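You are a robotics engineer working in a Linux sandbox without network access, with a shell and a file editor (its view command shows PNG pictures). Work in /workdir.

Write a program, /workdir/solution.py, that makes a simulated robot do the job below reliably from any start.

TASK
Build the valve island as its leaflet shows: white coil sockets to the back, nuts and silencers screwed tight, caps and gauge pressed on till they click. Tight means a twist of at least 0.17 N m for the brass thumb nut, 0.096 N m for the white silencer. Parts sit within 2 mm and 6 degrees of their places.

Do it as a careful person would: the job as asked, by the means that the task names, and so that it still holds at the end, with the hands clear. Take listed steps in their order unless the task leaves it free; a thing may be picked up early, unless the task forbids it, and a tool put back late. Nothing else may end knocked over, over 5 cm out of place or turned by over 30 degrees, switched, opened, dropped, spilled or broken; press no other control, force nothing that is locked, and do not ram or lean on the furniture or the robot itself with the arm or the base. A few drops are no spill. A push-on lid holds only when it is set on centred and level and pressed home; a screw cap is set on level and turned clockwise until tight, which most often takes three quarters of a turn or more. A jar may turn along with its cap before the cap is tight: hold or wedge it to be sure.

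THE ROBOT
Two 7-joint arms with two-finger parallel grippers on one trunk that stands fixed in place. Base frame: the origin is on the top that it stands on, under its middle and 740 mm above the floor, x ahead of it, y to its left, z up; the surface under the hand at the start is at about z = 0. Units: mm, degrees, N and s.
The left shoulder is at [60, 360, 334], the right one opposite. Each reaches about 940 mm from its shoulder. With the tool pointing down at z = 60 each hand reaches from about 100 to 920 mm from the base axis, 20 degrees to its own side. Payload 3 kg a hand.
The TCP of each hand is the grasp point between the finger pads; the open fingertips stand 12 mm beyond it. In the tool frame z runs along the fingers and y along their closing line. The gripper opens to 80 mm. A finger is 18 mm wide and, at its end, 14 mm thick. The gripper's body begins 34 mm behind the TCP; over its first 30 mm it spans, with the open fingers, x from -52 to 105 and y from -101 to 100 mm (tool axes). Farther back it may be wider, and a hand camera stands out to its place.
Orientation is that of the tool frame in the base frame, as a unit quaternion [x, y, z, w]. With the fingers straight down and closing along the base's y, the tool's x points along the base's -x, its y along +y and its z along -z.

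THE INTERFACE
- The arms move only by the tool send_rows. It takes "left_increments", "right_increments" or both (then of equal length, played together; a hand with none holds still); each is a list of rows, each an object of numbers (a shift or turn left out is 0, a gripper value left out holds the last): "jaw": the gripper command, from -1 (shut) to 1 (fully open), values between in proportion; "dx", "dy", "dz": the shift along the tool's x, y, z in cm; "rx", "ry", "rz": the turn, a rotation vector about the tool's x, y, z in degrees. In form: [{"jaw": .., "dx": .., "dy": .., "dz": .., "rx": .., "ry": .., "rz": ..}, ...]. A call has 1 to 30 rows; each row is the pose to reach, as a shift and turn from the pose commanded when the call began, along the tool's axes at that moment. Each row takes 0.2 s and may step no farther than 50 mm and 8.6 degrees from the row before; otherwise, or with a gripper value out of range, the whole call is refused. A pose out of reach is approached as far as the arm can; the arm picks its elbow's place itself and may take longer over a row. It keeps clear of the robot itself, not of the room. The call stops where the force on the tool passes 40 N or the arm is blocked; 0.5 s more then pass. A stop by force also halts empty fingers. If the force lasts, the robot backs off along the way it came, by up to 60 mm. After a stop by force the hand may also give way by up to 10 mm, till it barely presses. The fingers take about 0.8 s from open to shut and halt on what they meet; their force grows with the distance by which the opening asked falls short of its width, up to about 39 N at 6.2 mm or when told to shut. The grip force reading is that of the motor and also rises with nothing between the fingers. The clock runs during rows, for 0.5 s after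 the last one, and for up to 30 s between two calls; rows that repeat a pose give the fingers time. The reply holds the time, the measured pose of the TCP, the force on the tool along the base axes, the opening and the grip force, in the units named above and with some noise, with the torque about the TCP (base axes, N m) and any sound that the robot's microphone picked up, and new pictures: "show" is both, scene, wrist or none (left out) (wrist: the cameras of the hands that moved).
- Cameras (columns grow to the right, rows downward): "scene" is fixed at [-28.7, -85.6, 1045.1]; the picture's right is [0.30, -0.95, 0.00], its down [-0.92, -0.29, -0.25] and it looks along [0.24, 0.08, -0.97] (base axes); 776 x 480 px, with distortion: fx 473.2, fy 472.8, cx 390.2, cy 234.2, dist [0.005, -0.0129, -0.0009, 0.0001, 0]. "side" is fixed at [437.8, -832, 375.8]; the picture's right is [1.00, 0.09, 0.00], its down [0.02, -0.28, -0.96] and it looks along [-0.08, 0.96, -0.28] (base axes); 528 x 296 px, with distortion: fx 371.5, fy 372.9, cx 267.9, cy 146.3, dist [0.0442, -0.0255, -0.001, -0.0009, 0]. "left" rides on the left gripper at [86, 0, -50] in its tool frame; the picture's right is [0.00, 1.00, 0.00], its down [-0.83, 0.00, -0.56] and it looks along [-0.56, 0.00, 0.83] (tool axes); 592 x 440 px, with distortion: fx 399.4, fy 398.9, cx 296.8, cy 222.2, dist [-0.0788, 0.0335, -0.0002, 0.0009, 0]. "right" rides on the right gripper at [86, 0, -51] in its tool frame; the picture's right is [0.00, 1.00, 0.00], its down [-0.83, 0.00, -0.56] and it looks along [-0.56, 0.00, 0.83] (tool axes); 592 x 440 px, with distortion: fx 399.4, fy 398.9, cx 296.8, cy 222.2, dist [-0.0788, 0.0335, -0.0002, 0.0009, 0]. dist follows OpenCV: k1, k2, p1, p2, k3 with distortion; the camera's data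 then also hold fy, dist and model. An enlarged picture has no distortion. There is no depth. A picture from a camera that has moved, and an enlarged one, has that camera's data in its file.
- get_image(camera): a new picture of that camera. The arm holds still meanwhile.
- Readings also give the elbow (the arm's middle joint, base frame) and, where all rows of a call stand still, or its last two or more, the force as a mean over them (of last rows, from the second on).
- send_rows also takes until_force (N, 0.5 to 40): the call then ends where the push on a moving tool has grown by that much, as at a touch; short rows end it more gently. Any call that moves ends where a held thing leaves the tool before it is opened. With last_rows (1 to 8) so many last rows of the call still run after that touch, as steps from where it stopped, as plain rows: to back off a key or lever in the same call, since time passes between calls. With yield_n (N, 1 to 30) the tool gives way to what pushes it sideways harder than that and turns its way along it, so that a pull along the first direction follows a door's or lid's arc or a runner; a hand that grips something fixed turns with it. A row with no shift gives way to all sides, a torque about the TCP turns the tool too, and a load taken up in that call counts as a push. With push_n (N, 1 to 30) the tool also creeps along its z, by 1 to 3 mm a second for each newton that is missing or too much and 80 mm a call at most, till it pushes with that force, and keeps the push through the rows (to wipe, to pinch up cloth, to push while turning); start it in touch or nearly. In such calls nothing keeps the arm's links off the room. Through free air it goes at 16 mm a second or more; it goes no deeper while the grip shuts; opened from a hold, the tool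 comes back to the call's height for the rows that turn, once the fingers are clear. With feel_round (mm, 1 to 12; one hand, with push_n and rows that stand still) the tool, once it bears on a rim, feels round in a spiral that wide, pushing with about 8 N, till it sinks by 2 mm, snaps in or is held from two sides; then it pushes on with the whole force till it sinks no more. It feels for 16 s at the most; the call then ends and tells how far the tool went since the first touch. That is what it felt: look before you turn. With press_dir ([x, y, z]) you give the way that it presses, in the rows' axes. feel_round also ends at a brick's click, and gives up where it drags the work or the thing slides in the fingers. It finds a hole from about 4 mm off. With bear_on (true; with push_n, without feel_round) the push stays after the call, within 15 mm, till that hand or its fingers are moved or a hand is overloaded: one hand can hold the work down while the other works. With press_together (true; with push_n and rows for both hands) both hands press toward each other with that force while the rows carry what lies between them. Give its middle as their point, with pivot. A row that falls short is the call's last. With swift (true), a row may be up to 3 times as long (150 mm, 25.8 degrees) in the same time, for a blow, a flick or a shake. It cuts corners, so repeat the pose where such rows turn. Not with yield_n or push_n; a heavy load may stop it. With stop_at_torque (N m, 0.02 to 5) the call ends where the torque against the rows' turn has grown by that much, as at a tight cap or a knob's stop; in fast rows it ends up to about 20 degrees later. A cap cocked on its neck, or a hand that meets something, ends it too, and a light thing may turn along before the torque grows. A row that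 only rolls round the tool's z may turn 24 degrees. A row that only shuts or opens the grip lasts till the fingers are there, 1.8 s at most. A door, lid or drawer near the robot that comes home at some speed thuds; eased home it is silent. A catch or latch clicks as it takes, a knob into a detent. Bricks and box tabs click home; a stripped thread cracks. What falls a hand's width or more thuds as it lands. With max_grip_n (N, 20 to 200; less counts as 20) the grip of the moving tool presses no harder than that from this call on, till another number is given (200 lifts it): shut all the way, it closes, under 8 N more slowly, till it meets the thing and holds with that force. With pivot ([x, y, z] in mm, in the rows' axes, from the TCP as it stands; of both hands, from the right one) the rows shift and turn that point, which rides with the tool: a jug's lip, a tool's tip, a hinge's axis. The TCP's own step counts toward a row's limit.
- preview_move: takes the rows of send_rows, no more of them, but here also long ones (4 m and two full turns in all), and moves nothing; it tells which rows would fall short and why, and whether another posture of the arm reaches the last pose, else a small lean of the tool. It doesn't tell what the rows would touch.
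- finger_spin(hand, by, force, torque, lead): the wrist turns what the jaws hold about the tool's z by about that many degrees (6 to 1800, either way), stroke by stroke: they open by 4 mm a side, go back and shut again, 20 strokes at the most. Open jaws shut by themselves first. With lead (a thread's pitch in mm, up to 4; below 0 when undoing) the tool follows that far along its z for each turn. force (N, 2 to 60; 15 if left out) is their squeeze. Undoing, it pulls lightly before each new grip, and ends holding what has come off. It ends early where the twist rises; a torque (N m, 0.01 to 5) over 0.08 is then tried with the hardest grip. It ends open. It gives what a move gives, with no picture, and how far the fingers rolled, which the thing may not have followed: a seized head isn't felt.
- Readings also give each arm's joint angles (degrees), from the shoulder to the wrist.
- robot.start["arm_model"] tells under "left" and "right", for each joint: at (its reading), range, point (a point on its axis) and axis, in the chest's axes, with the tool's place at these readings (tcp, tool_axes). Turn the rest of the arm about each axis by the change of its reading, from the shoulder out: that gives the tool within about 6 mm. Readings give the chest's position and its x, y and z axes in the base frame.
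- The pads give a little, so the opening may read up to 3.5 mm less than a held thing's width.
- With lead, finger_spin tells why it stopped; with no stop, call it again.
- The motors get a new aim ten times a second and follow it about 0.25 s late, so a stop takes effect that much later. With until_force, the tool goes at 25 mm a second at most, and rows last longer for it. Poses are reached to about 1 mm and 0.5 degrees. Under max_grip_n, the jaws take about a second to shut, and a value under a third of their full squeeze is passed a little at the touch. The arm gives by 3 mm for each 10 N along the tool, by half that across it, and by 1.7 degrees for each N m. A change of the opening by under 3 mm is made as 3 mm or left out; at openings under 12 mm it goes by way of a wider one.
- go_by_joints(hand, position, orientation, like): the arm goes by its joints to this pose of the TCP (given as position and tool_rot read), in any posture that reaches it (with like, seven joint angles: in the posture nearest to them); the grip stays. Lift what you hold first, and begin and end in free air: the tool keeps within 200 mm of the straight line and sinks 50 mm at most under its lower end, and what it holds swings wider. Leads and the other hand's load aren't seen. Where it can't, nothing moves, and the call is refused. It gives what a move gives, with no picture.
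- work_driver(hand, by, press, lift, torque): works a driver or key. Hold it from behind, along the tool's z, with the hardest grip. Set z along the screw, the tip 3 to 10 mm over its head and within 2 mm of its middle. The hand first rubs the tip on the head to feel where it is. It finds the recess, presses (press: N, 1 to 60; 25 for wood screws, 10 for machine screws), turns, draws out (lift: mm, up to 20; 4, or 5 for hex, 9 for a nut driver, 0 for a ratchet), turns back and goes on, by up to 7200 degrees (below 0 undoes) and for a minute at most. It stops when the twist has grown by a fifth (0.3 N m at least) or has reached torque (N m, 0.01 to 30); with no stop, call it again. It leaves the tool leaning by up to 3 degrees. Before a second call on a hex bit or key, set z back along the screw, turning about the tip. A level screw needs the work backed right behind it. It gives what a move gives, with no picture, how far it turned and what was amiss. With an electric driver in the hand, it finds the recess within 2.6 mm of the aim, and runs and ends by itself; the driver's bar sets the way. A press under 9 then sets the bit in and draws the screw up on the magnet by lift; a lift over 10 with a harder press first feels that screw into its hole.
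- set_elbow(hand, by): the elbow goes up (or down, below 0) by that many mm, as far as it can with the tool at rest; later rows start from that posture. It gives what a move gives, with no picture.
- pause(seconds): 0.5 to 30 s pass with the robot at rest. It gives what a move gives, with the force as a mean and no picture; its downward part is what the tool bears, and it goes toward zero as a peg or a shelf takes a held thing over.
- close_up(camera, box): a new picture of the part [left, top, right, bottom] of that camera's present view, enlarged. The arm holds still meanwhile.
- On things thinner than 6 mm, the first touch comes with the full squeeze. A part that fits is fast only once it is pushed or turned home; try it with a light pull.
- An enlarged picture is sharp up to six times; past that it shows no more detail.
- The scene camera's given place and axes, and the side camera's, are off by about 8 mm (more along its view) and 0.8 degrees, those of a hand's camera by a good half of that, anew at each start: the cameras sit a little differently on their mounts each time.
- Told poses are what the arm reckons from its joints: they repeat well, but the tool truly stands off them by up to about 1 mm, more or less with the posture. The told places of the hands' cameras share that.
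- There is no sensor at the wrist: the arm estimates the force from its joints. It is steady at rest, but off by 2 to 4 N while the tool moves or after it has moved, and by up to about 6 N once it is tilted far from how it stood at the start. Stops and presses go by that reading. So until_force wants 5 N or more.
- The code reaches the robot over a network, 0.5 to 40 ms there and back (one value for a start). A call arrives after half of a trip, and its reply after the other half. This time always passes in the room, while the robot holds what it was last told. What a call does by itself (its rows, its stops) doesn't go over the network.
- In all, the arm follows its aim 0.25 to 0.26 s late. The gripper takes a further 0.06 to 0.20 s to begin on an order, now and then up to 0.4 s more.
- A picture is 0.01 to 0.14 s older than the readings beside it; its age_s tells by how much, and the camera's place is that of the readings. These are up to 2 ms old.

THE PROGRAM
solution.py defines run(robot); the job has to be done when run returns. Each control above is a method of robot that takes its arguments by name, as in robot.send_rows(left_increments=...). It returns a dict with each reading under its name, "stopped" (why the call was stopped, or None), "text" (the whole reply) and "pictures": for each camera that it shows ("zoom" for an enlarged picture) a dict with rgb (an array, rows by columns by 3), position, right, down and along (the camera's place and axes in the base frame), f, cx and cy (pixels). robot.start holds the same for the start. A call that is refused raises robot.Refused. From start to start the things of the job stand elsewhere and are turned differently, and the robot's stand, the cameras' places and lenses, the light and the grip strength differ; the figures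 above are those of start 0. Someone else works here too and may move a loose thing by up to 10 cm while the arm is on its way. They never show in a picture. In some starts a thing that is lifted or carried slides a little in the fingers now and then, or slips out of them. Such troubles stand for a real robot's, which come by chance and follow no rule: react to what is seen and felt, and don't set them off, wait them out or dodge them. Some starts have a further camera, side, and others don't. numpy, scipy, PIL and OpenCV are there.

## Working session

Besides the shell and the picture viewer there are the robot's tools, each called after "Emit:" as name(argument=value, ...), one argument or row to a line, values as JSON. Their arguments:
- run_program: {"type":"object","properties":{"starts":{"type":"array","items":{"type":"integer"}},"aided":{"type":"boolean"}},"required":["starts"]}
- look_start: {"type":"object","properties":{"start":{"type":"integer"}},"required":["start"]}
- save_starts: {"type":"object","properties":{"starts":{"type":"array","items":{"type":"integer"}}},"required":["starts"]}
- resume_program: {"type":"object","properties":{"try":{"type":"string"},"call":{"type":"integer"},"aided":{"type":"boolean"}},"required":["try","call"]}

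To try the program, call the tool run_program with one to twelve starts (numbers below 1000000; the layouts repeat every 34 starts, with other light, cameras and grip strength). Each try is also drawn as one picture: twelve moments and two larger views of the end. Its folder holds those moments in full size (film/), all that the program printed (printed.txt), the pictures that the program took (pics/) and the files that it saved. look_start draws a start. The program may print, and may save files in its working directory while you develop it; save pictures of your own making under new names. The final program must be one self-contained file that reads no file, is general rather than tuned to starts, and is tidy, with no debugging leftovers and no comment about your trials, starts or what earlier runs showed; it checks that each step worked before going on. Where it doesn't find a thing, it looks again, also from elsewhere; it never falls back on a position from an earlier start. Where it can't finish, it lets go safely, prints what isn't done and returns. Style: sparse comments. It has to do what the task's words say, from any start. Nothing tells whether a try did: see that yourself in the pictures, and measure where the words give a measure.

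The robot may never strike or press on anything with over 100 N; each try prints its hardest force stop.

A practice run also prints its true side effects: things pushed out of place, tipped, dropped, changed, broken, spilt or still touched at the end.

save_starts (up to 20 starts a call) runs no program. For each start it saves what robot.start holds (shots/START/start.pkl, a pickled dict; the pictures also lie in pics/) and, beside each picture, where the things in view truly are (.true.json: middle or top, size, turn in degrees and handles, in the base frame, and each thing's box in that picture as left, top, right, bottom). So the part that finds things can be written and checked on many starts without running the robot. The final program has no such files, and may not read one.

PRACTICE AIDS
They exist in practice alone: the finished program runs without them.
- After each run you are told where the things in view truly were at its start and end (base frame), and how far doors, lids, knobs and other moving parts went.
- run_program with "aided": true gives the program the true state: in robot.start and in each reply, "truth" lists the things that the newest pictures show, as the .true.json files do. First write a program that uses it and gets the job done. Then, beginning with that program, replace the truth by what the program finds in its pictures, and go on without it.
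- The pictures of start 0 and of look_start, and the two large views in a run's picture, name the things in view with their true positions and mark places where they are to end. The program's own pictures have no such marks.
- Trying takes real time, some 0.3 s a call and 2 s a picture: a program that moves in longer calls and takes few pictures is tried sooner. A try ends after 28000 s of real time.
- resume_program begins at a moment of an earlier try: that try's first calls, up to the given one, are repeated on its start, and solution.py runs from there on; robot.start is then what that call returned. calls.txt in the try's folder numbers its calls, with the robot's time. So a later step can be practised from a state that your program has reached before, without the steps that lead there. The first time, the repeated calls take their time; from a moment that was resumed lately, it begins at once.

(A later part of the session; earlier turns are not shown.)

```bash
cd /workdir; cat src/pa_plan.py
```

```text
# ---------------------------------------------------------------- ways to take a part and put it down

X, Y, Z = np.eye(3)
# Where the pads go: a point of the part, the closing line (None for any line across its axis), the width
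# there, and how far the fingertips pass the point. The part may shift as a rough hold closes on it.
Hold = namedtuple("Hold", "point line width depth rough", defaults=[False])
VALVE_HOLDS = [Hold((0, STEM_BACK, 48), None, 9, 10), Hold((0, 0, 18), Y, 52, 7), Hold((0, 0, 18), X, 22, 7)]
HOLDS = {
    "seal": [Hold((0, 0, 2.5), Y, 52, 4.5), Hold((0, 0, 2.5), X, 22, 4.5)],
    "blue valve": VALVE_HOLDS,
    "red valve": VALVE_HOLDS,
    "green valve": VALVE_HOLDS,
    "block": [Hold((0, 0, 21), Y, 52, 10), Hold((0, 0, 21), X, 22, 10)],
    "bar": [Hold((x, 0, 4), Y, 16, 3) for x in (8, -8, 17, -17)],
    "nut": [Hold((0, 0, 10), None, 24.5, 8), Hold((0, 0, 9), None, 24.5, 5.5)],
    "coil": [Hold((0, 4.5, 18), Y, 33, 8), Hold((0, 0, 18), X, 22, 8)],
    "cap": [Hold((0, 0, 8), None, 18, 6.5)],
    "silencer": [Hold((0, 0, 24), None, 18, 8), Hold((0, 0, 28), None, 18, 5.5), Hold((0, 0, 12), Z, 40, 6)],
    "gauge": [Hold((0, 0, 27), None, 40, 6)],
}
PITCHES = range(-50, 71, 10)
TOUCH, LEAN = 9.0, 18.0


class Berth:
    """A place on a base for a part. The part meets its pins or its hole at the height entry over that place,
    and may be let go up to drop too high; sweep is the turn that the wrist must be able to make there."""

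    fastened = False

    def __init__(self, name, T, base, entry=0.0, drop=1.5, sweep=0.0):
        self.name, self.T, self.base, self.entry, self.drop, self.sweep = name, T, base, entry, drop, sweep
        self.most_slant = 2.5 if sweep else 82

    def suits(self, part, T):
        """Whether the hand can bring the part here after taking it at T."""
        return tilt_of(self.T @ inv(part.T) @ T @ DOWN) <= self.most_slant

    def goals(self, held):
        """The poses that all count as this place, each with a cost, as far as the fingers close level there."""
        period, line = KINDS[self.name].period, (self.T @ inv(held))[:3, 1]
        if abs(line[2]) > 0.3:
            return []
        yaws = np.arange(0, 360, period)
        if period == ROUND:
            yaws = np.arange(0, 360, 15) + yaw_of(self.T) - line_yaw(line)
        return [(0.0, pose(self.T[:3, 3], (turn("z", yaw) @ self.T)[:3, :3])) for yaw in yaws]

    def has(self, part):
        """Whether the part stands in this place already, home or not."""
        off = part.T[:3, 3] - self.T[:3, 3]
        return np.hypot(*off[:2]) < 2.5 and -3 < off[2] < self.entry + 1 and tilt_of(part.T) < 6

    def has_room(self, room, goal):
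        return True

    def settled(self, goal):
        return goal

    def seat(self, worker, hand, T, stance):
        """Brings the load down to where it is let go; T is the tool's pose with the load at home."""
        height = worker.peck(hand, T, self.entry, stance.lift or -0.5, TOUCH)
        if height is not None and height > stance.lift + 2:
            worker.feel(hand, 10)
            height = (worker.rig.tool(hand) - T)[2, 3]
        return height is not None and height < max(self.entry - 4, stance.lift + 2)

    def fasten(self, worker, hand, part, T, stance):
        pass


class Rest:
    """A free spot where a part is to lie with its axis tilt degrees off the vertical, and toward heading if that
    is given. It may be let go a little short of that tilt, and then settles. The hand cannot lean far close to
    the table, so a part that is being turned over may be let go higher."""

    base, sweep, most_slant, fastened = None, 0.0, 82, False

    def __init__(self, part, spot, tilt, heading=None):
        self.name, self.spot, self.tilt, self.heading = part.name, spot, tilt, heading
        self.drop = 15 if abs(tilt - tilt_of(part.T)) > 30 else 7 if part.name in ("seal", "bar") else 4

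    def suits(self, part, T):
        return bool(self.pitches(inv(T) @ part.T))

    def pitches(self, held):
        """Pairs of a pitch of the tool and of how far the part is from its tilt with it, the nearest first."""
        pitches = np.arange(-55, 76, 5)
        upward = np.sin(np.radians(pitches)) * held[0, 2] - np.cos(np.radians(pitches)) * held[2, 2]
        off = abs(np.degrees(np.arccos(upward.clip(-1, 1))) - self.tilt)
        return [(pitches[i], off[i]) for i in np.argsort(off + abs(pitches) / 100)[:9] if off[i] < LEAN]

    def lay(self, R):
        shape = SHAPES[self.name]
        return resting(shape, shift(*self.spot) @ pose(rot=R[:3, :3]) @ shift(*-shape.middle), self.spot[2])

    def goals(self, held):
        out = []
        for pitch, off in self.pitches(held):
            R = DOWN @ turn("y", pitch) @ held
            yaws = range(0, 360, 45) if self.heading is None else [self.heading - heading_of(R)]
            out += [(0.7 * off, self.lay(turn("z", yaw) @ R)) for yaw in yaws]
        return out

    def has_room(self, room, goal):
        return room.tree.query(apply(goal, SHAPES[self.name].cloud[::3]), distance_upper_bound=9)[0].min() > 8

    def settled(self, goal):
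        axis = np.cross(UP, goal[:3, 2])
        return self.lay(twist(np.r_[0, 0, 0, unit(axis) * (self.tilt - tilt_of(goal))]) @ goal)

    def has(self, part):
        return False


class Stance:
    """A pose of the tool at a part, with the opening that has most room there and the arm's postures."""

    def __init__(self, T, lift, opening, cost):
        self.T, self.lift, self.opening, self.cost = T, lift, opening, cost
        self.q = self.high = self.q_high = self.granted = None


# The effort is what of the cost goes to taking the part.
Plan = namedtuple("Plan", "hand part hold pick berth goal place effort cost")


def grip_pose(point, yaw, pitch, depth):
    return shift(*point) @ turn("z", yaw) @ DOWN @ turn("y", pitch) @ shift(z=depth - 12)


def stands_round(part):
    return KINDS[part.name].period == ROUND and abs(part.T[2, 2]) > 0.995


class Planner:
    def __init__(self, room):
        self.room, self.failed, self.shifted, self.cleared = room, [], [], []
        self.memo, self.need, self.asks = {}, 0.9, True

    def forget(self):
        self.memo, self.need = {}, 0.9

    @contextmanager
    def supposing(self, gone, come=()):
        room, things, memo = self.room, self.room.things, self.memo
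        room.replace(gone, come)
        self.forget()
        try:
            yield
        finally:
            room.things, self.memo = things, memo
            room.update()

    def closings(self, part):
        """Rows of cost, hold and the tool's yaw, for all the ways to close the fingers level on the part."""
        axis = part.T[:3, 2]
        for rank, hold in enumerate(HOLDS[part.name]):
            if hold.line is None and abs(axis[2]) > 0.995:
                yaws = yaw_of(self.room.island if stands_round(part) else part.T) + np.arange(0, 360, 15)
            else:
                line = unit(np.cross(axis, UP)) if hold.line is None else part.T[:3, :3] @ hold.line
                yaws = line_yaw(line) + np.array([0, 180]) if abs(line[2]) < 0.3 else ()
            yield from ((2.0 * rank, hold, yaw) for yaw in yaws)

    def rough_closings(self, part):
        """The same askew or off centre, which will do to get the part out of a corner."""
        cloud = apply(part.T, part.shape.cloud)
        for cost, hold, yaw in self.closings(part):
            skews = (0,) if hold.line is None else (0, 15, -15, 30, -30)
            for skew, aside in itertools.product(skews, (0, 4, -4) if stands_round(part) else (0, 4, -4, 8, -8)):
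                frame = shift(*apply(part.T, hold.point)) @ turn("z", yaw + skew) @ shift(aside)
                x, y, z = apply(inv(frame), cloud).T
                y = y[(abs(x) < 9) & (z > -hold.depth)]
                if len(y) and 8 < np.ptp(y) < 66:
                    point = apply(inv(part.T) @ frame, (0, (y.min() + y.max()) / 2, 0))
                    rough = hold._replace(point=point, width=round(np.ptp(y)), rough=True)
                    yield cost + abs(skew) / 6 + abs(aside) / 2, rough, yaw + skew

    def grips(self, part, rough=False):
        """Rows of cost, hold and tool pose, the cheapest first."""
        out = [(cost + abs(pitch) / 5, hold, grip_pose(apply(part.T, hold.point), yaw, pitch, hold.depth))
               for cost, hold, yaw in (self.rough_closings if rough else self.closings)(part) for pitch in PITCHES]
        return sorted(out, key=lambda grip: grip[0])

    def clearance(self, T, width, most):
        """A stance at T, or up to most above it, if the hand has room there."""
        room = self.room
        for lift in np.arange(0, most + 0.1, 1.0):
            at = shift(z=lift) @ T
            fingers, body, floor = room.hand_gaps(at, width + 5)
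            short = self.need - min(fingers, floor, body - 3)
            if short <= 0:
                break
            if lift + short > most:
                return None
        else:
            return None
        sides = []
        for spare in (14, 9, 5):
            if room.hand_gaps(at, width + spare)[0] >= self.need:
                sides.append((min(room.hand_gaps(shift(z=3) @ at, width + spare)[0], spare / 2), width + spare))
        side, opening = max(sides)
        cost = 12 * np.exp(-side / 1.5) + 6 * np.exp(-body / 6) + 0.4 * lift + 0.1 * max(lift - 5, 0) ** 2
        return Stance(at, lift, opening, cost)

    def stance(self, hand, T, width, most, load=None, sweep=0.0):
        """The same, if this arm also gets there from above with that load."""
        key = (T.round(1) + 0.0).tobytes(), width, most, sweep
        if key not in self.memo:
            self.memo[key] = self.clearance(T, width, most)
        if (hand, key) not in self.memo:
            self.memo[hand, key] = self.memo[key] and self.posture(hand, copy.copy(self.memo[key]), load, sweep)
        return self.memo[hand, key]

    def posture(self, hand, stance, load, sweep):
        room, arm, T = self.room, self.room.rig.arms[hand], stance.T
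        failures = [F for h, F in self.failed if h == hand and alike(F, T, 20, 25)]
        if sum(alike(F, T, 8, 6) for F in failures) > 1:
            return None
        for angle in np.linspace(0, sweep, int(sweep / 15) + 1)[1:]:
            fingers, body, _ = room.hand_gaps(T @ turn("z", angle), stance.opening)
            if min(fingers, body - 3) < self.need:
                return None
        q, cost = room.postures(hand, T)
        if sweep and len(q):
            ends = q + sweep * np.eye(7)[6] * np.sign(arm.axes[6] @ arm.tool[:3, 2])
            keep = (arm.slack(ends) > 8) & (room.arm_gaps(hand, ends) > 0)
            q, cost = q[keep], cost[keep]
        if not len(q):
            return None
        stance.q, stance.cost = q[0], stance.cost + cost[0] + 9 * len(failures)
        _, stance.high, stance.q_high = room.way_up(hand, q[0], T, bounds(stance.opening, load))
        return None if stance.q_high is None else stance

    def granted(self, hand, stance):
        """Near the arms' bases the robot has the last word on what is in reach."""
        if stance.granted is None:
            near = self.room.base_gaps(hand, np.array([stance.q, stance.q_high])) < 25
            stance.granted = not self.asks or all(
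                self.room.allows(hand, T) for T, ask in zip((stance.T, stance.high), near) if ask)
        return stance.granted

    def put(self, hand, held, width, berth, limit=np.inf):
        """The cheapest way under that limit to bring a part that is so held to the berth: cost, goal and stance."""
        best, load = (limit, None, None), (Thing(berth.name, None), held)
        for cost, goal in berth.goals(held):
            T = goal @ inv(held)
            slant = tilt_of(T @ DOWN)
            cost += slant / 8
            if slant <= berth.most_slant and cost + 1 < best[0] and berth.has_room(self.room, goal):
                stance = self.stance(hand, T, width, berth.drop, load, berth.sweep)
                if stance and cost + stance.cost < best[0] and self.granted(hand, stance):
                    best = (cost + stance.cost, goal, stance)
        return best

    def put_held(self, hand, held, width, berth):
        """The same for a part that is in the hand already, if need be with no room to spare."""
        for self.need, self.asks in ((0.9, True), (-0.8, True), (-0.8, False)):
            self.memo = {}
            _, goal, stance = self.put(hand, held, width, berth)
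            if stance:
                return goal, stance
        raise Trouble(f"no way to set the {berth.name} down")

    def plan(self, part, berth, rough=False):
        """The cheapest way to take the part to the berth in one move, if there is any."""
        best, least = None, np.inf
        in_place = berth.fastened and berth.has(part)
        for base, hold, T in self.grips(part, rough):
            if least < base + 4:
                break
            for hand in HANDS if berth.suits(part, T) else ():
                pick = self.stance(hand, T, hold.width, 3.0 if rough else 5.0, None, berth.sweep * in_place)
                if pick and (effort := base + pick.cost) < least and self.granted(hand, pick):
                    cost, goal, place = (0, part.T, pick) if in_place else \
                        self.put(hand, inv(pick.T) @ part.T, hold.width, berth, least - effort)
                    if place and (cost := cost + effort + np.abs(place.q - pick.q).max() / 60) < least:
                        best, least = Plan(hand, part, hold, pick, berth, goal, place, effort, cost), cost
        return best

    def free_spots(self, part):
        """Points of the bench with room all round, in easy reach, the best first."""
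        room = self.room
        spots = np.array([(x, y, room.table) for x in range(200, 521, 20) for y in range(-420, 561, 20)], float)
        local = apply(inv(room.island), spots)
        spots = spots[(abs(local[:, 0]) < 380) & (local[:, 1] < 160)]
        flat = np.vstack([apply(t.T, t.shape.cloud)[:, :2] for t in room.others(part)])
        free = cKDTree(flat).query(spots[:, :2])[0] - min(part.shape.radius, 40)
        merit = np.minimum(free, 70) - np.linalg.norm((spots - (400, room.island[1, 3] / 2, 0)) * (2, 1, 0), axis=1) / 12
        out = []
        for i in np.argsort(-merit):
            if free[i] > 15 and all(np.linalg.norm(spots[i] - p) > 90 for p in out):
                out.append(spots[i])
        return out[:6]

    def stands(self, part, berth=None):
        """Where the part can be stood upright to be taken anew."""
        room, name = self.room, part.name
        stands = [Berth(name, T, None) for T in room.slots if name == "seal"]
        # One of the holder's end holes is too narrow for a silencer.
        for holder, x in itertools.product(room.named("holder"), HOLDER_HOLES):
            if name == "gauge" or (name == "silencer" and x == 0):
                T = holder.T @ shift(x, 0, 15) @ IN_HOLDER[name]
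                stands.append(Berth(name, T, holder, 10 if name == "gauge" else 8, 2))
        if name == "silencer" and berth:
            stands.append(Berth(name, shift(z=berth.loose) @ berth.T, berth.base, berth.entry - berth.loose, 0))
        stands = [stand for stand in stands if not stand.has(part) and not any(
            overlap(Thing(name, stand.T), t) for t in room.others(stand.base, part) if t.name in KINDS)]
        return stands if name in IN_HOLDER else stands + [Rest(part, spot, 0) for spot in self.free_spots(part)[:4]]

    def beds(self, part, tilt):
        """Where the part can be laid with that tilt, those with the most room along its axis first."""
        tree = cKDTree(np.vstack([apply(t.T, t.shape.cloud)[:, :2] for t in self.room.others(part)]))
        ranked = []
        for spot, heading in itertools.product(self.free_spots(part), range(0, 360, 30)):
            lane = apply(shift(*spot) @ turn("z", heading), np.linspace((-40, 0, 0), (120, 0, 0), 9))
            merit = min(tree.query(lane[:, :2])[0].min(), 50) + min(lane[2:, 0].min() - 300, 0) / 5
            ranked.append((merit + 6 * np.cos(np.radians(heading - 225)), Rest(part, spot, tilt, heading)))
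        return [rest for _, rest in sorted(ranked, key=lambda r: -r[0])[:30]]

    def rests(self, part):
        """Where the part can be put the way it lies."""
        if tilt_of(part.T) < 20:
            return [Rest(part, spot, 0) for spot in self.free_spots(part)[:4] if part.name != "silencer"]
        return self.beds(part, round(tilt_of(part.T)))[:12]

    def leads_on(self, plan, way, goal):
        """What that way to the goal gives once the plan has been carried out."""
        there = Thing(plan.part.name, plan.berth.settled(plan.goal))
        with self.supposing([plan.part], [there]):
            return way(there, goal)

    def upright(self, part, berth):
        """A move to the berth, or else to where the part stands ready for it."""
        if plan := self.plan(part, berth):
            return plan
        plans = filter(None, (self.plan(part, stand) for stand in self.stands(part, berth)))
        if part.name in IN_HOLDER:
            return min(plans, key=lambda plan: plan.cost, default=None)
        return next((plan for plan in plans if self.leads_on(plan, self.plan, berth)), None)

    def lay_down(self, part, berth):
        """A move that lays a fallen part on its side where it can be stood up from."""
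        fallback, flipped = None, tilt_of(part.T) > 120
        for bed in self.beds(part, 90 if flipped else round(tilt_of(part.T))):
            if plan := self.plan(part, bed):
                if self.leads_on(plan, self.upright, berth):
                    return plan
                if fallback is None and (flipped or np.linalg.norm(bed.spot - part.centre) > 60):
                    fallback = plan
        return fallback

    def approach(self, part, berth):
        """The next of the moves that take the part to the berth."""
        plan = self.upright(part, berth)
        if plan is None and tilt_of(part.T) >= 20:
            plan = self.lay_down(part, berth)
        if plan is None and tilt_of(part.T) > 120:
            plans = itertools.islice(self.removals(part, [False]), 3)
            plan = next((plan for plan in plans if self.leads_on(plan, self.lay_down, berth)), None)
        return plan

    def removals(self, part, grips=(False, True)):
        """Moves that take the part to a free spot, those with a rough grip last."""
        for rough in grips:
            if any(self.stance(hand, T, hold.width, 3.0 if rough else 5.0)
                   for _, hold, T in self.grips(part, rough) for hand in HANDS):
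                yield from filter(None, (self.plan(part, rest, rough) for rest in self.rests(part)))

    def dislodge(self, part, berth):
        """A move that gets the part out of a corner where it cannot be gripped well."""
        return next((plan for plan in self.removals(part, [True]) if self.leads_on(plan, self.approach, berth)), None)

    def make_room(self, part, berth):
        """A move that takes away a loose thing that is in the way at the part or at the berth."""
        def distance(thing):
            return min(np.linalg.norm(thing.centre - part.centre), np.linalg.norm(thing.centre - berth.T[:3, 3]) + 40)

        near = [t for t in self.room.others(part, *self.shifted) if t.loose and t.name in HOLDS and distance(t) < 130]
        near = sorted((t for t in near if t.name not in ("seal", "bar")), key=distance)[:5]
        for count in range(1, len(near) + 1):
            with self.supposing(near[:count]):
                helps = self.approach(part, berth) or self.dislodge(part, berth)
            for thing in reversed(near[:count]) if helps else ():
                for plan in self.removals(thing):
                    if distance(Thing(thing.name, plan.goal)) > distance(thing) + 30:
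                        self.shifted.append(thing)
                        return plan
        return None

    def next_move(self, parts, berth):
        parts = sorted(parts, key=lambda t: tilt_of(t.T))
        for self.asks, ways in ((True, [self.approach, self.dislodge, self.make_room]), (False, [self.approach])):
            self.forget()
            plans = [plan for part in parts if (plan := self.plan(part, berth))]
            if plans:
                return min(plans, key=lambda plan: plan.cost - 100 * berth.has(plan.part))
            for way, part in itertools.product(ways, parts):
                if not part.attached and (plan := way(part, berth)):
                    return plan
        return None

    def foresee(self, part, steps):
        """The first move for the part if it is left for the last berth of its kind among these steps."""
        last = max(i for i, step in enumerate(steps) if step.name == part.name)
        used = {step.name for step in steps[:last]} - {part.name}
        come = [Thing(step.name, step.T) for step in steps[:last] if not alike(step.T, steps[last].T, 1, 1)]
        for thing in come:
            thing.fitted = True
        with self.supposing([t for t in self.room.things if t.loose and t.name in used], come):
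            return self.approach(part, steps[last])

    def clearing_move(self, steps):
        """A move that takes a part away from the island before that grows so tall that the hand cannot get at it."""
        room, wanted = self.room, {step.name for step in steps[1:]} - {"seal"}
        self.asks = True
        self.forget()
        for part in [t for t in room.things if t.loose and t.name in wanted]:
            u, v, _ = abs(apply(inv(room.island), part.centre))
            if u > 260 or v > 170 or any(t is part and alike(T, part.T, 5, 180) for t, T in self.cleared):
                continue
            later, movable = self.foresee(part, steps), False
            for plan in itertools.islice(self.removals(part, [False] if later else [False, True]), 4):
                movable = True
                if later and later.effort < plan.effort + 6:
                    break
                if (then := self.leads_on(plan, self.foresee, steps)) and not (later and later.effort < then.effort + 6):
                    return plan
            if later or movable:
                self.cleared.append((part, part.T))
        return None
```

```bash
cd /workdir; cat src/pb_work.py src/pc_job.py
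```

```text
# ---------------------------------------------------------------- handling the parts

PECKS = [(0, 0), (1.3, 0), (-1.3, 0), (0, 1.3), (0, -1.3), (2.6, 0), (-2.6, 0), (3.9, 0), (-3.9, 0)]


class Worker:
    def __init__(self, finder):
        self.finder, self.room, self.rig = finder, finder.room, finder.rig
        self.planner, self.hold, self.source = Planner(self.room), None, None

    def rise(self, hand, least=0.0):
        rig, T = self.rig, self.rig.tool(hand)
        boxes = bounds(rig.opening(hand), self.room.loads[hand])
        if apply(T, boxes[:, BOX_CORNERS])[..., 2].min() < self.room.table + 125:
            start, high, _ = self.room.way_up(hand, rig.joints(hand), T, boxes, max(least, 3))
            rig.back_off(hand, shift(z=3) @ T, start, high)

    def lower(self, hand, *goals, force=TOUCH, step=2.5):
        """Goes gently through the goals; gives how far above the last one the tool was stopped.
        As the force is only an estimate, a touch counts once it has come twice in the same place."""
        height = np.inf
        for _ in range(5):
            stopped = self.rig.glide(hand, *goals, step=step, until_force=force)["stopped"] or ""
            T = self.rig.tool(hand)
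            before, height = height, (T - goals[-1])[2, 3]
            if "as was asked" not in stopped or before - height < 0.7 or height < 0.3:
                break
            goals = [goal for goal in goals if goal[2, 3] < T[2, 3]]
        return height

    def feel(self, hand, force):
        """Feels round for the way in, and pushes down with that force."""
        down = -self.rig.tool(hand)[2, :3]
        self.rig.call("send_rows", **{hand + "_increments": [{"dz": 0.0}] * 3}, push_n=force, feel_round=4,
                      press_dir=down.tolist())

    def peck(self, hand, T, entry, depth, force):
        """Lowers the tool to depth over T, and a little aside as long as the load stays on the rim, at entry.
        Gives the height over T at which it has gone in, or None."""
        axes, heights = turn("z", line_yaw(T[:3, 1]))[:3, :3], []

        def dip(x, y):
            at = shift(*axes @ (x, y, 0)) @ T
            if heights:
                top = max(heights) + 3
                self.rig.glide(hand, shift(z=top - heights[-1]) @ self.rig.tool(hand), shift(z=top) @ at, step=4)
            heights.append(self.lower(hand, shift(z=depth) @ at, force=force, step=1.5) + depth)
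            self.check_load(hand)

        for x, y in PECKS:
            dip(x, y)
            if heights[-1] < entry - 1.7 or heights[-1] < max(heights) - 2.5:
                return heights[-1]
            if min(heights) > entry + 5:
                return None
        dip(*PECKS[np.argmin(heights) if np.ptp(heights) > 1.5 else 0])
        return heights[-1] if heights[-1] < max(heights) - 2.5 else None

    def go_over(self, hand, stance, height=45.0):
        """Brings the tool to that height over the stance."""
        above = shift(z=height) @ stance.T
        self.room.park(other(hand))
        try:
            self.room.travel(hand, stance.q_high, stance.high)
            self.check_load(hand)
            if not self.rig.can_glide(hand, above, stance.T):
                raise Trouble("the arm cannot go down there")
        except Trouble:
            self.check_load(hand)
            self.planner.failed += [(hand, stance.T)] * 2
            raise
        return above

    def grips_load(self, hand):
        width = self.hold.width
        return (0.5 * width if self.hold.rough else width - 4.5) < self.rig.opening(hand) < width + 2.5

    def check_load(self, hand):
        load = self.room.loads[hand]
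        if load and self.rig.opening(hand) < 2.5:
            part, self.room.loads[hand] = load[0], None
            part.T = self.rig.tool(hand) @ load[1]
            self.finder.lost.append(part)
            raise Trouble(f"the {part.name} slipped out of the fingers")

    def grip(self, plan):
        rig, room, hand, part, stance = self.rig, self.room, plan.hand, plan.part, plan.pick
        self.hold, before = plan.hold, part.T
        rig.jaws(hand, stance.opening)
        rig.glide(hand, self.go_over(hand, stance) @ shift(z=-30))
        self.finder.confirm(rig.look(hand), part)
        T = part.T @ inv(before) @ stance.T
        if stands_round(part):
            T = shift(*(part.T - before)[:3, 3]) @ stance.T
        self.planner.need = 0.0
        fresh = self.planner.clearance(T, plan.hold.width, 1.0)
        try:
            if fresh is None:
                raise Trouble(f"no room for the fingers at the {part.name}")
            if fresh.opening != stance.opening:
                rig.jaws(hand, fresh.opening)
            if self.lower(hand, shift(z=40) @ fresh.T, fresh.T) > 2:
                raise Trouble(f"the hand met something at the {part.name}")
            rig.jaws(hand, 0)
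            if not self.grips_load(hand):
                rig.jaws(hand, max(fresh.opening, rig.opening(hand) + 6))
                raise Trouble(f"the {part.name} was not gripped")
        except Trouble:
            self.planner.failed.append((hand, T))
            raise
        held = inv(rig.tool(hand)) @ part.T
        held[1, 3] -= apply(held, plan.hold.point)[1]
        room.loads[hand], self.source = (part, held), copy.copy(stance)
        self.source.T, self.source.opening = rig.tool(hand), fresh.opening
        room.replace([part], [])

    def aim(self, hand, berth, goal):
        """Looks at load and berth together; gives the tool's pose with the load at goal, and a stance for it
        unless the load has shifted too far in the fingers."""
        part, before = self.room.loads[hand]
        view = self.rig.look(hand)
        held, _ = self.finder.in_hand(view, part, before, self.hold)
        self.room.loads[hand] = (part, held)
        T = self.finder.drift(view, berth, [(part.shape, view.tool @ held)]) @ goal @ inv(held)
        for self.planner.need in (0.9, -0.8) if alike(inv(held), inv(before), 9, 12) else ():
            if stance := self.planner.clearance(goal @ inv(held), self.hold.width, berth.drop + 1):
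                return T, stance
        return T, None

    def descend(self, hand, stance, height=0.0):
        """Brings the load to that height over the stance, the last part of the way by feel."""
        self.rig.glide(hand, self.go_over(hand, stance, max(45, height + 30)))
        self.lower(hand, shift(z=height) @ stance.T, step=5)
        self.check_load(hand)

    def unload(self, hand, T):
        """From now on the load counts as a thing that lies at T."""
        part = self.room.loads[hand][0]
        part.T, self.room.loads[hand] = T, None
        self.room.replace([], [part])

    def withdraw(self, hand, opening):
        self.rig.jaws(hand, opening)
        above = shift(z=45) @ self.rig.tool(hand)
        self.rig.back_off(hand, above, above @ shift(z=-30), step=12)

    def set_down(self, hand, stance, T):
        self.descend(hand, stance)
        self.unload(hand, T)
        self.withdraw(hand, stance.opening)

    def put_plan(self, hand, berth):
        self.rise(hand, 45)
        self.check_load(hand)
        return self.planner.put_held(hand, self.room.loads[hand][1], self.hold.width, berth)

    def insert(self, hand, berth):
        """Brings the load into the berth; gives its pose at home, the tool's pose with it there, and the stance."""
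        for _ in range(3):
            goal, planned = self.put_plan(hand, berth)
            self.descend(hand, planned, berth.entry + 12 - planned.lift)
            T, stance = self.aim(hand, berth, goal)
            if stance:
                self.lower(hand, shift(z=berth.entry + 3) @ T)
                if berth.seat(self, hand, T, stance):
                    return goal, shift(*(self.rig.tool(hand) - T)[:2, 3]) @ T, stance
                self.planner.failed.append((hand, T))
        raise Trouble(f"the {berth.name} does not go in")

    def verify(self, hand, part, berth):
        """Makes sure by eye that the part sits at home."""
        views = [self.rig.look(hand)]
        seen = self.finder.at_berth(views[0], part, berth)
        if seen.score < 0.33:
            self.rise(hand)
            if view := self.finder.close_look(part.centre):
                views.append(view)
                seen = max(seen, self.finder.at_berth(view, part, berth), key=lambda t: t.score)
        if seen.score < 0.33 and not part.attached:
            askew = self.finder.askew(views, part, berth.entry)
            if self.finder.convincing(askew):
                seen = askew
            elif seen.score < 0.25:
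                self.finder.lose(part)
                raise Trouble(f"the {part.name} did not stay in its place")
        off = untwist(inv(part.T) @ seen.T)
        off[2], off[5] = max(off[2], 0), off[5] * (KINDS[part.name].period != ROUND)
        if self.finder.convincing(seen) and (np.linalg.norm(off[:3]) > 1.9 or np.linalg.norm(off[3:]) > 5):
            part.doubts += 1
            if part.doubts < 3:
                part.T = shift(z=off[2]) @ part.T if part.attached else seen.T
                self.room.update()
                raise Trouble(f"the {part.name} is not home")
            print(f"The {part.name} may not be quite home.")
        return off, seen.score

    def move(self, plan):
        hand, part, berth = plan.hand, plan.part, plan.berth
        self.grip(plan)
        if plan.place is plan.pick:
            goal, stance = pose(berth.T[:3, 3], part.T[:3, :3]), self.source
            T = shift(z=(goal - part.T)[2, 3]) @ stance.T
        elif berth.base is None:
            goal, stance = self.put_plan(hand, berth)
            self.set_down(hand, stance, berth.settled(goal))
            if plan.hold.rough or stance.lift > 7:
                self.finder.lose(part)
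            return
        else:
            goal, T, stance = self.insert(hand, berth)
        self.unload(hand, goal)
        part.steady = True
        try:
            berth.fasten(self, hand, part, T, stance)
        finally:
            self.withdraw(hand, stance.opening)
        self.verify(hand, part, berth)

    def put_back(self, hand):
        """Sets the load down where it was taken, or failing that on a free spot, or on whatever is under it."""
        part, held = self.room.loads[hand]
        rests = [None] if alike(self.source.T @ held, part.T, 3, 5) else []
        rests += [Rest(part, spot, round(tilt_of(part.T))) for spot in self.planner.free_spots(part)[:3]]
        for rest in rests:
            try:
                self.rise(hand, 45)
                goal, stance = self.put_plan(hand, rest) if rest else (part.T, self.source)
                self.set_down(hand, stance, rest.settled(goal) if rest else goal)
            except Trouble as trouble:
                print(f"Putting the {part.name} down: {trouble}")
            if self.room.loads[hand] is None:
                return
        T = self.rig.tool(hand)
        self.lower(hand, shift(z=self.room.table - T[2, 3]) @ T, force=6)
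        self.unload(hand, self.rig.tool(hand) @ held)
        self.finder.lose(part)
        self.withdraw(hand, self.hold.width + 12)

    def clear_hands(self):
        for hand in HANDS:
            if self.room.loads[hand]:
                self.put_back(hand)
            self.rise(hand)

    def clear_way(self, steps):
        """Takes away the parts that the next steps would shut in."""
        for _ in range(8):
            try:
                self.clear_hands()
                self.finder.find_lost()
                if (plan := self.planner.clearing_move(steps)) is None:
                    return
                self.move(plan)
            except Trouble as trouble:
                print(f"Clearing the way: {trouble}")

    def fit_part(self, berth):
        """Gets a part of the berth's kind home in it, in as many moves and tries as that takes."""
        for _ in range(20):
            try:
                self.clear_hands()
                self.finder.find_lost()
                parts = self.room.named(berth.name)
                parts = ([t for t in parts if t.attached and berth.has(t)] or [t for t in parts if t.loose]
                         or [self.finder.search(berth.name)])
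                if parts[0] is None:
                    print(f"No {berth.name} was found.")
                    return False
                plan = self.planner.next_move(parts, berth)
                if plan is None:
                    print(f"The hands cannot get at the {berth.name}.")
                    return False
                self.move(plan)
                if plan.berth is berth:
                    plan.part.fitted = True
                    return True
            except Trouble as trouble:
                print(f"{berth.name}: {trouble}")
        return False


# ---------------------------------------------------------------- the job

class PressFit(Berth):
    fastened = True

    def seat(self, worker, hand, T, stance):
        worker.rig.sounds.clear()
        return worker.peck(hand, T, self.entry, -4, 6) is not None

    def fasten(self, worker, hand, part, T, stance):
        """Presses till it clicks: first in the grip, then with the shut fingers on its top."""
        rig = worker.rig

        def press(*forces):
            for force in (*forces, None):
                if any(word in sound for sound in rig.sounds for word in ("snap", "click")):
                    rig.sounds.clear()
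                    return True
                if force:
                    rig.glide(hand, shift(z=-20) @ rig.tool(hand), step=1.2, until_force=force)
            return False

        part.attached = press(22, 34, 34)
        if not part.attached:
            rig.jaws(hand, stance.opening)
            top = apply(self.T, part.shape.corners)[:, 2].max()
            above = pose((*self.T[:2, 3], top + 34), rig.tool(hand)[:3, :3])
            rig.glide(hand, pose((*T[:2, 3], top + 34), above[:3, :3]), above, step=10)
            rig.jaws(hand, 0)
            worker.lower(hand, shift(z=-24) @ above, force=6)
            part.attached = press(36)
            rig.back_off(hand, above, step=10)
        if not part.attached:
            raise Trouble(f"the {self.name} did not click")


class Thread(Berth):
    """The part drops in as far as loose over its place before the thread takes. It is turned by stroke degrees
    at a time, in a grip of that squeeze."""

    fastened, pitch = True, 1.0

    def __init__(self, name, T, base, entry, loose, stroke, squeeze, torque):
        super().__init__(name, T, base, entry, 0.0, min(stroke, 90))
        self.loose, self.stroke, self.squeeze, self.torque = loose, stroke, squeeze, torque

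    def seat(self, worker, hand, T, stance):
        return worker.peck(hand, T, self.entry, 0, 6) is not None

    def spin(self, rig, hand, T, by):
        """Turns the part; gives how far, and whether the twist was reached."""
        start = rig.tool(hand)
        reply = rig.call("finger_spin", hand=hand, by=by, force=self.squeeze, torque=self.torque, lead=self.pitch)
        if reply["stopped"] and "twist" not in reply["stopped"]:
            raise Trouble(f"the {self.name} could not be turned ({reply['stopped']})")
        end = rig.tool(hand)
        height = np.clip((end - T)[2, 3], 0, self.loose + 1)
        rig.glide(hand, pose(T[:3, 3] + height * UP, (start if by <= self.sweep else end)[:3, :3]))
        return reply["fingers rolled"], bool(reply["stopped"])

    def fasten(self, worker, hand, part, T, stance):
        """Turns till the twist is there twice running."""
        part.attached, turned, was_tight = True, 0.0, False
        while turned < 360 * (self.loose / self.pitch + 3):
            rolled, tight = self.spin(worker.rig, hand, T, 60 if was_tight else self.stroke)
            if tight and was_tight:
                return
            turned, was_tight = turned + max(rolled, 30), tight
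        raise Trouble(f"the {self.name} does not get tight")


class FirstNut(Thread):
    """Stops just clear of the bar: tightened alone, the nut would tip the bar up over the nearest valve."""

    def fasten(self, worker, hand, part, T, stance):
        rig, bar = worker.rig, None

        def at(height, u=0.0):
            return pose(T[:3, 3] + height * UP + u * self.T[:3, 0], rig.tool(hand)[:3, :3])

        def touch(u):
            rig.glide(hand, at(32, u), step=12)
            height = worker.lower(hand, at(-6, u), force=6, step=1.5)
            rig.back_off(hand, at(32, u), step=12)
            return height

        gap = 0.0 if part.attached else min((rig.tool(hand) - T)[2, 3], self.loose + 0.5) - 1.5
        part.attached = True
        for _ in range(5):
            by = 360 * (gap - 0.5) / self.pitch
            while by > 30:
                rolled, tight = self.spin(rig, hand, T, min(by, self.stroke))
                by = 0 if tight else by - max(rolled, 30)
            rig.jaws(hand, stance.opening)
            rig.glide(hand, at(32), step=12)
            rig.jaws(hand, 0)
            bar = touch(54) if bar is None else bar
            gap = touch(0) - bar - part.shape.corners[:, 2].max()
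            if gap < 1.1:
                return
            rig.jaws(hand, stance.opening)
            worker.lower(hand, at(gap), step=5)
        raise Trouble("the nut does not go down its stud")


def leaflet_steps(room):
    island, base = room.island, room.named("manifold")[0]

    def at(u, v, z):
        return island @ shift(u, v, z), base

    valves = dict(zip(("blue valve", "red valve", "block", "green valve"), STATIONS))
    stems = [u for name, u in valves.items() if name != "block"]
    steps = [Berth("seal", *at(u, 0, 0), entry=12, drop=7) for u in STATIONS]
    # The block has no stem to take it by, so it goes in while its neighbours' stems are not yet in the way.
    steps += [Berth(name, *at(valves[name], 0, 5), entry=7) for name in sorted(valves, key="block".__ne__)]
    steps += [Berth("bar", *at(0, STUDS[0][1], 37), entry=18.5, drop=3)]
    steps += [kind("nut", *at(*STUDS[side], 45), entry=10.5, loose=6.5, stroke=540, squeeze=40, torque=0.24)
              for kind, side in ((FirstNut, 0), (Thread, 1), (Thread, 0))]
    steps += [Berth("coil", *at(u, STEM_BACK, 37), entry=37, drop=3) for u in stems]
    steps += [PressFit("cap", *at(u, STEM_BACK, 65), entry=9, drop=0) for u in stems]
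    steps += [Thread("silencer", *at(*port, 0), entry=8, loose=4, stroke=60, squeeze=25, torque=0.135)
              for port in EXHAUSTS]
    return steps + [PressFit("gauge", *at(*GAUGE_PORT, -10), entry=10, drop=0)]


def run(robot):
    room = Room(Rig(robot))
    survey = Survey(room)
    worker, steps = Worker(Finder(survey)), None
    try:
        survey.explore()
        worker.finder.take_stock()
        steps = leaflet_steps(room)
        while steps:
            worker.clear_way(steps)
            if not worker.fit_part(steps[0]):
                break
            steps.pop(0)
    except Trouble as trouble:
        print(f"Stopped: {trouble}")
    try:
        worker.clear_hands()
        for hand in HANDS:
            room.park(hand)
    except Trouble as trouble:
        print(f"The hands could not be parked: {trouble}")
    if steps is None or steps:
        print("Not done:", "everything" if steps is None else ", ".join(step.name for step in steps))
```

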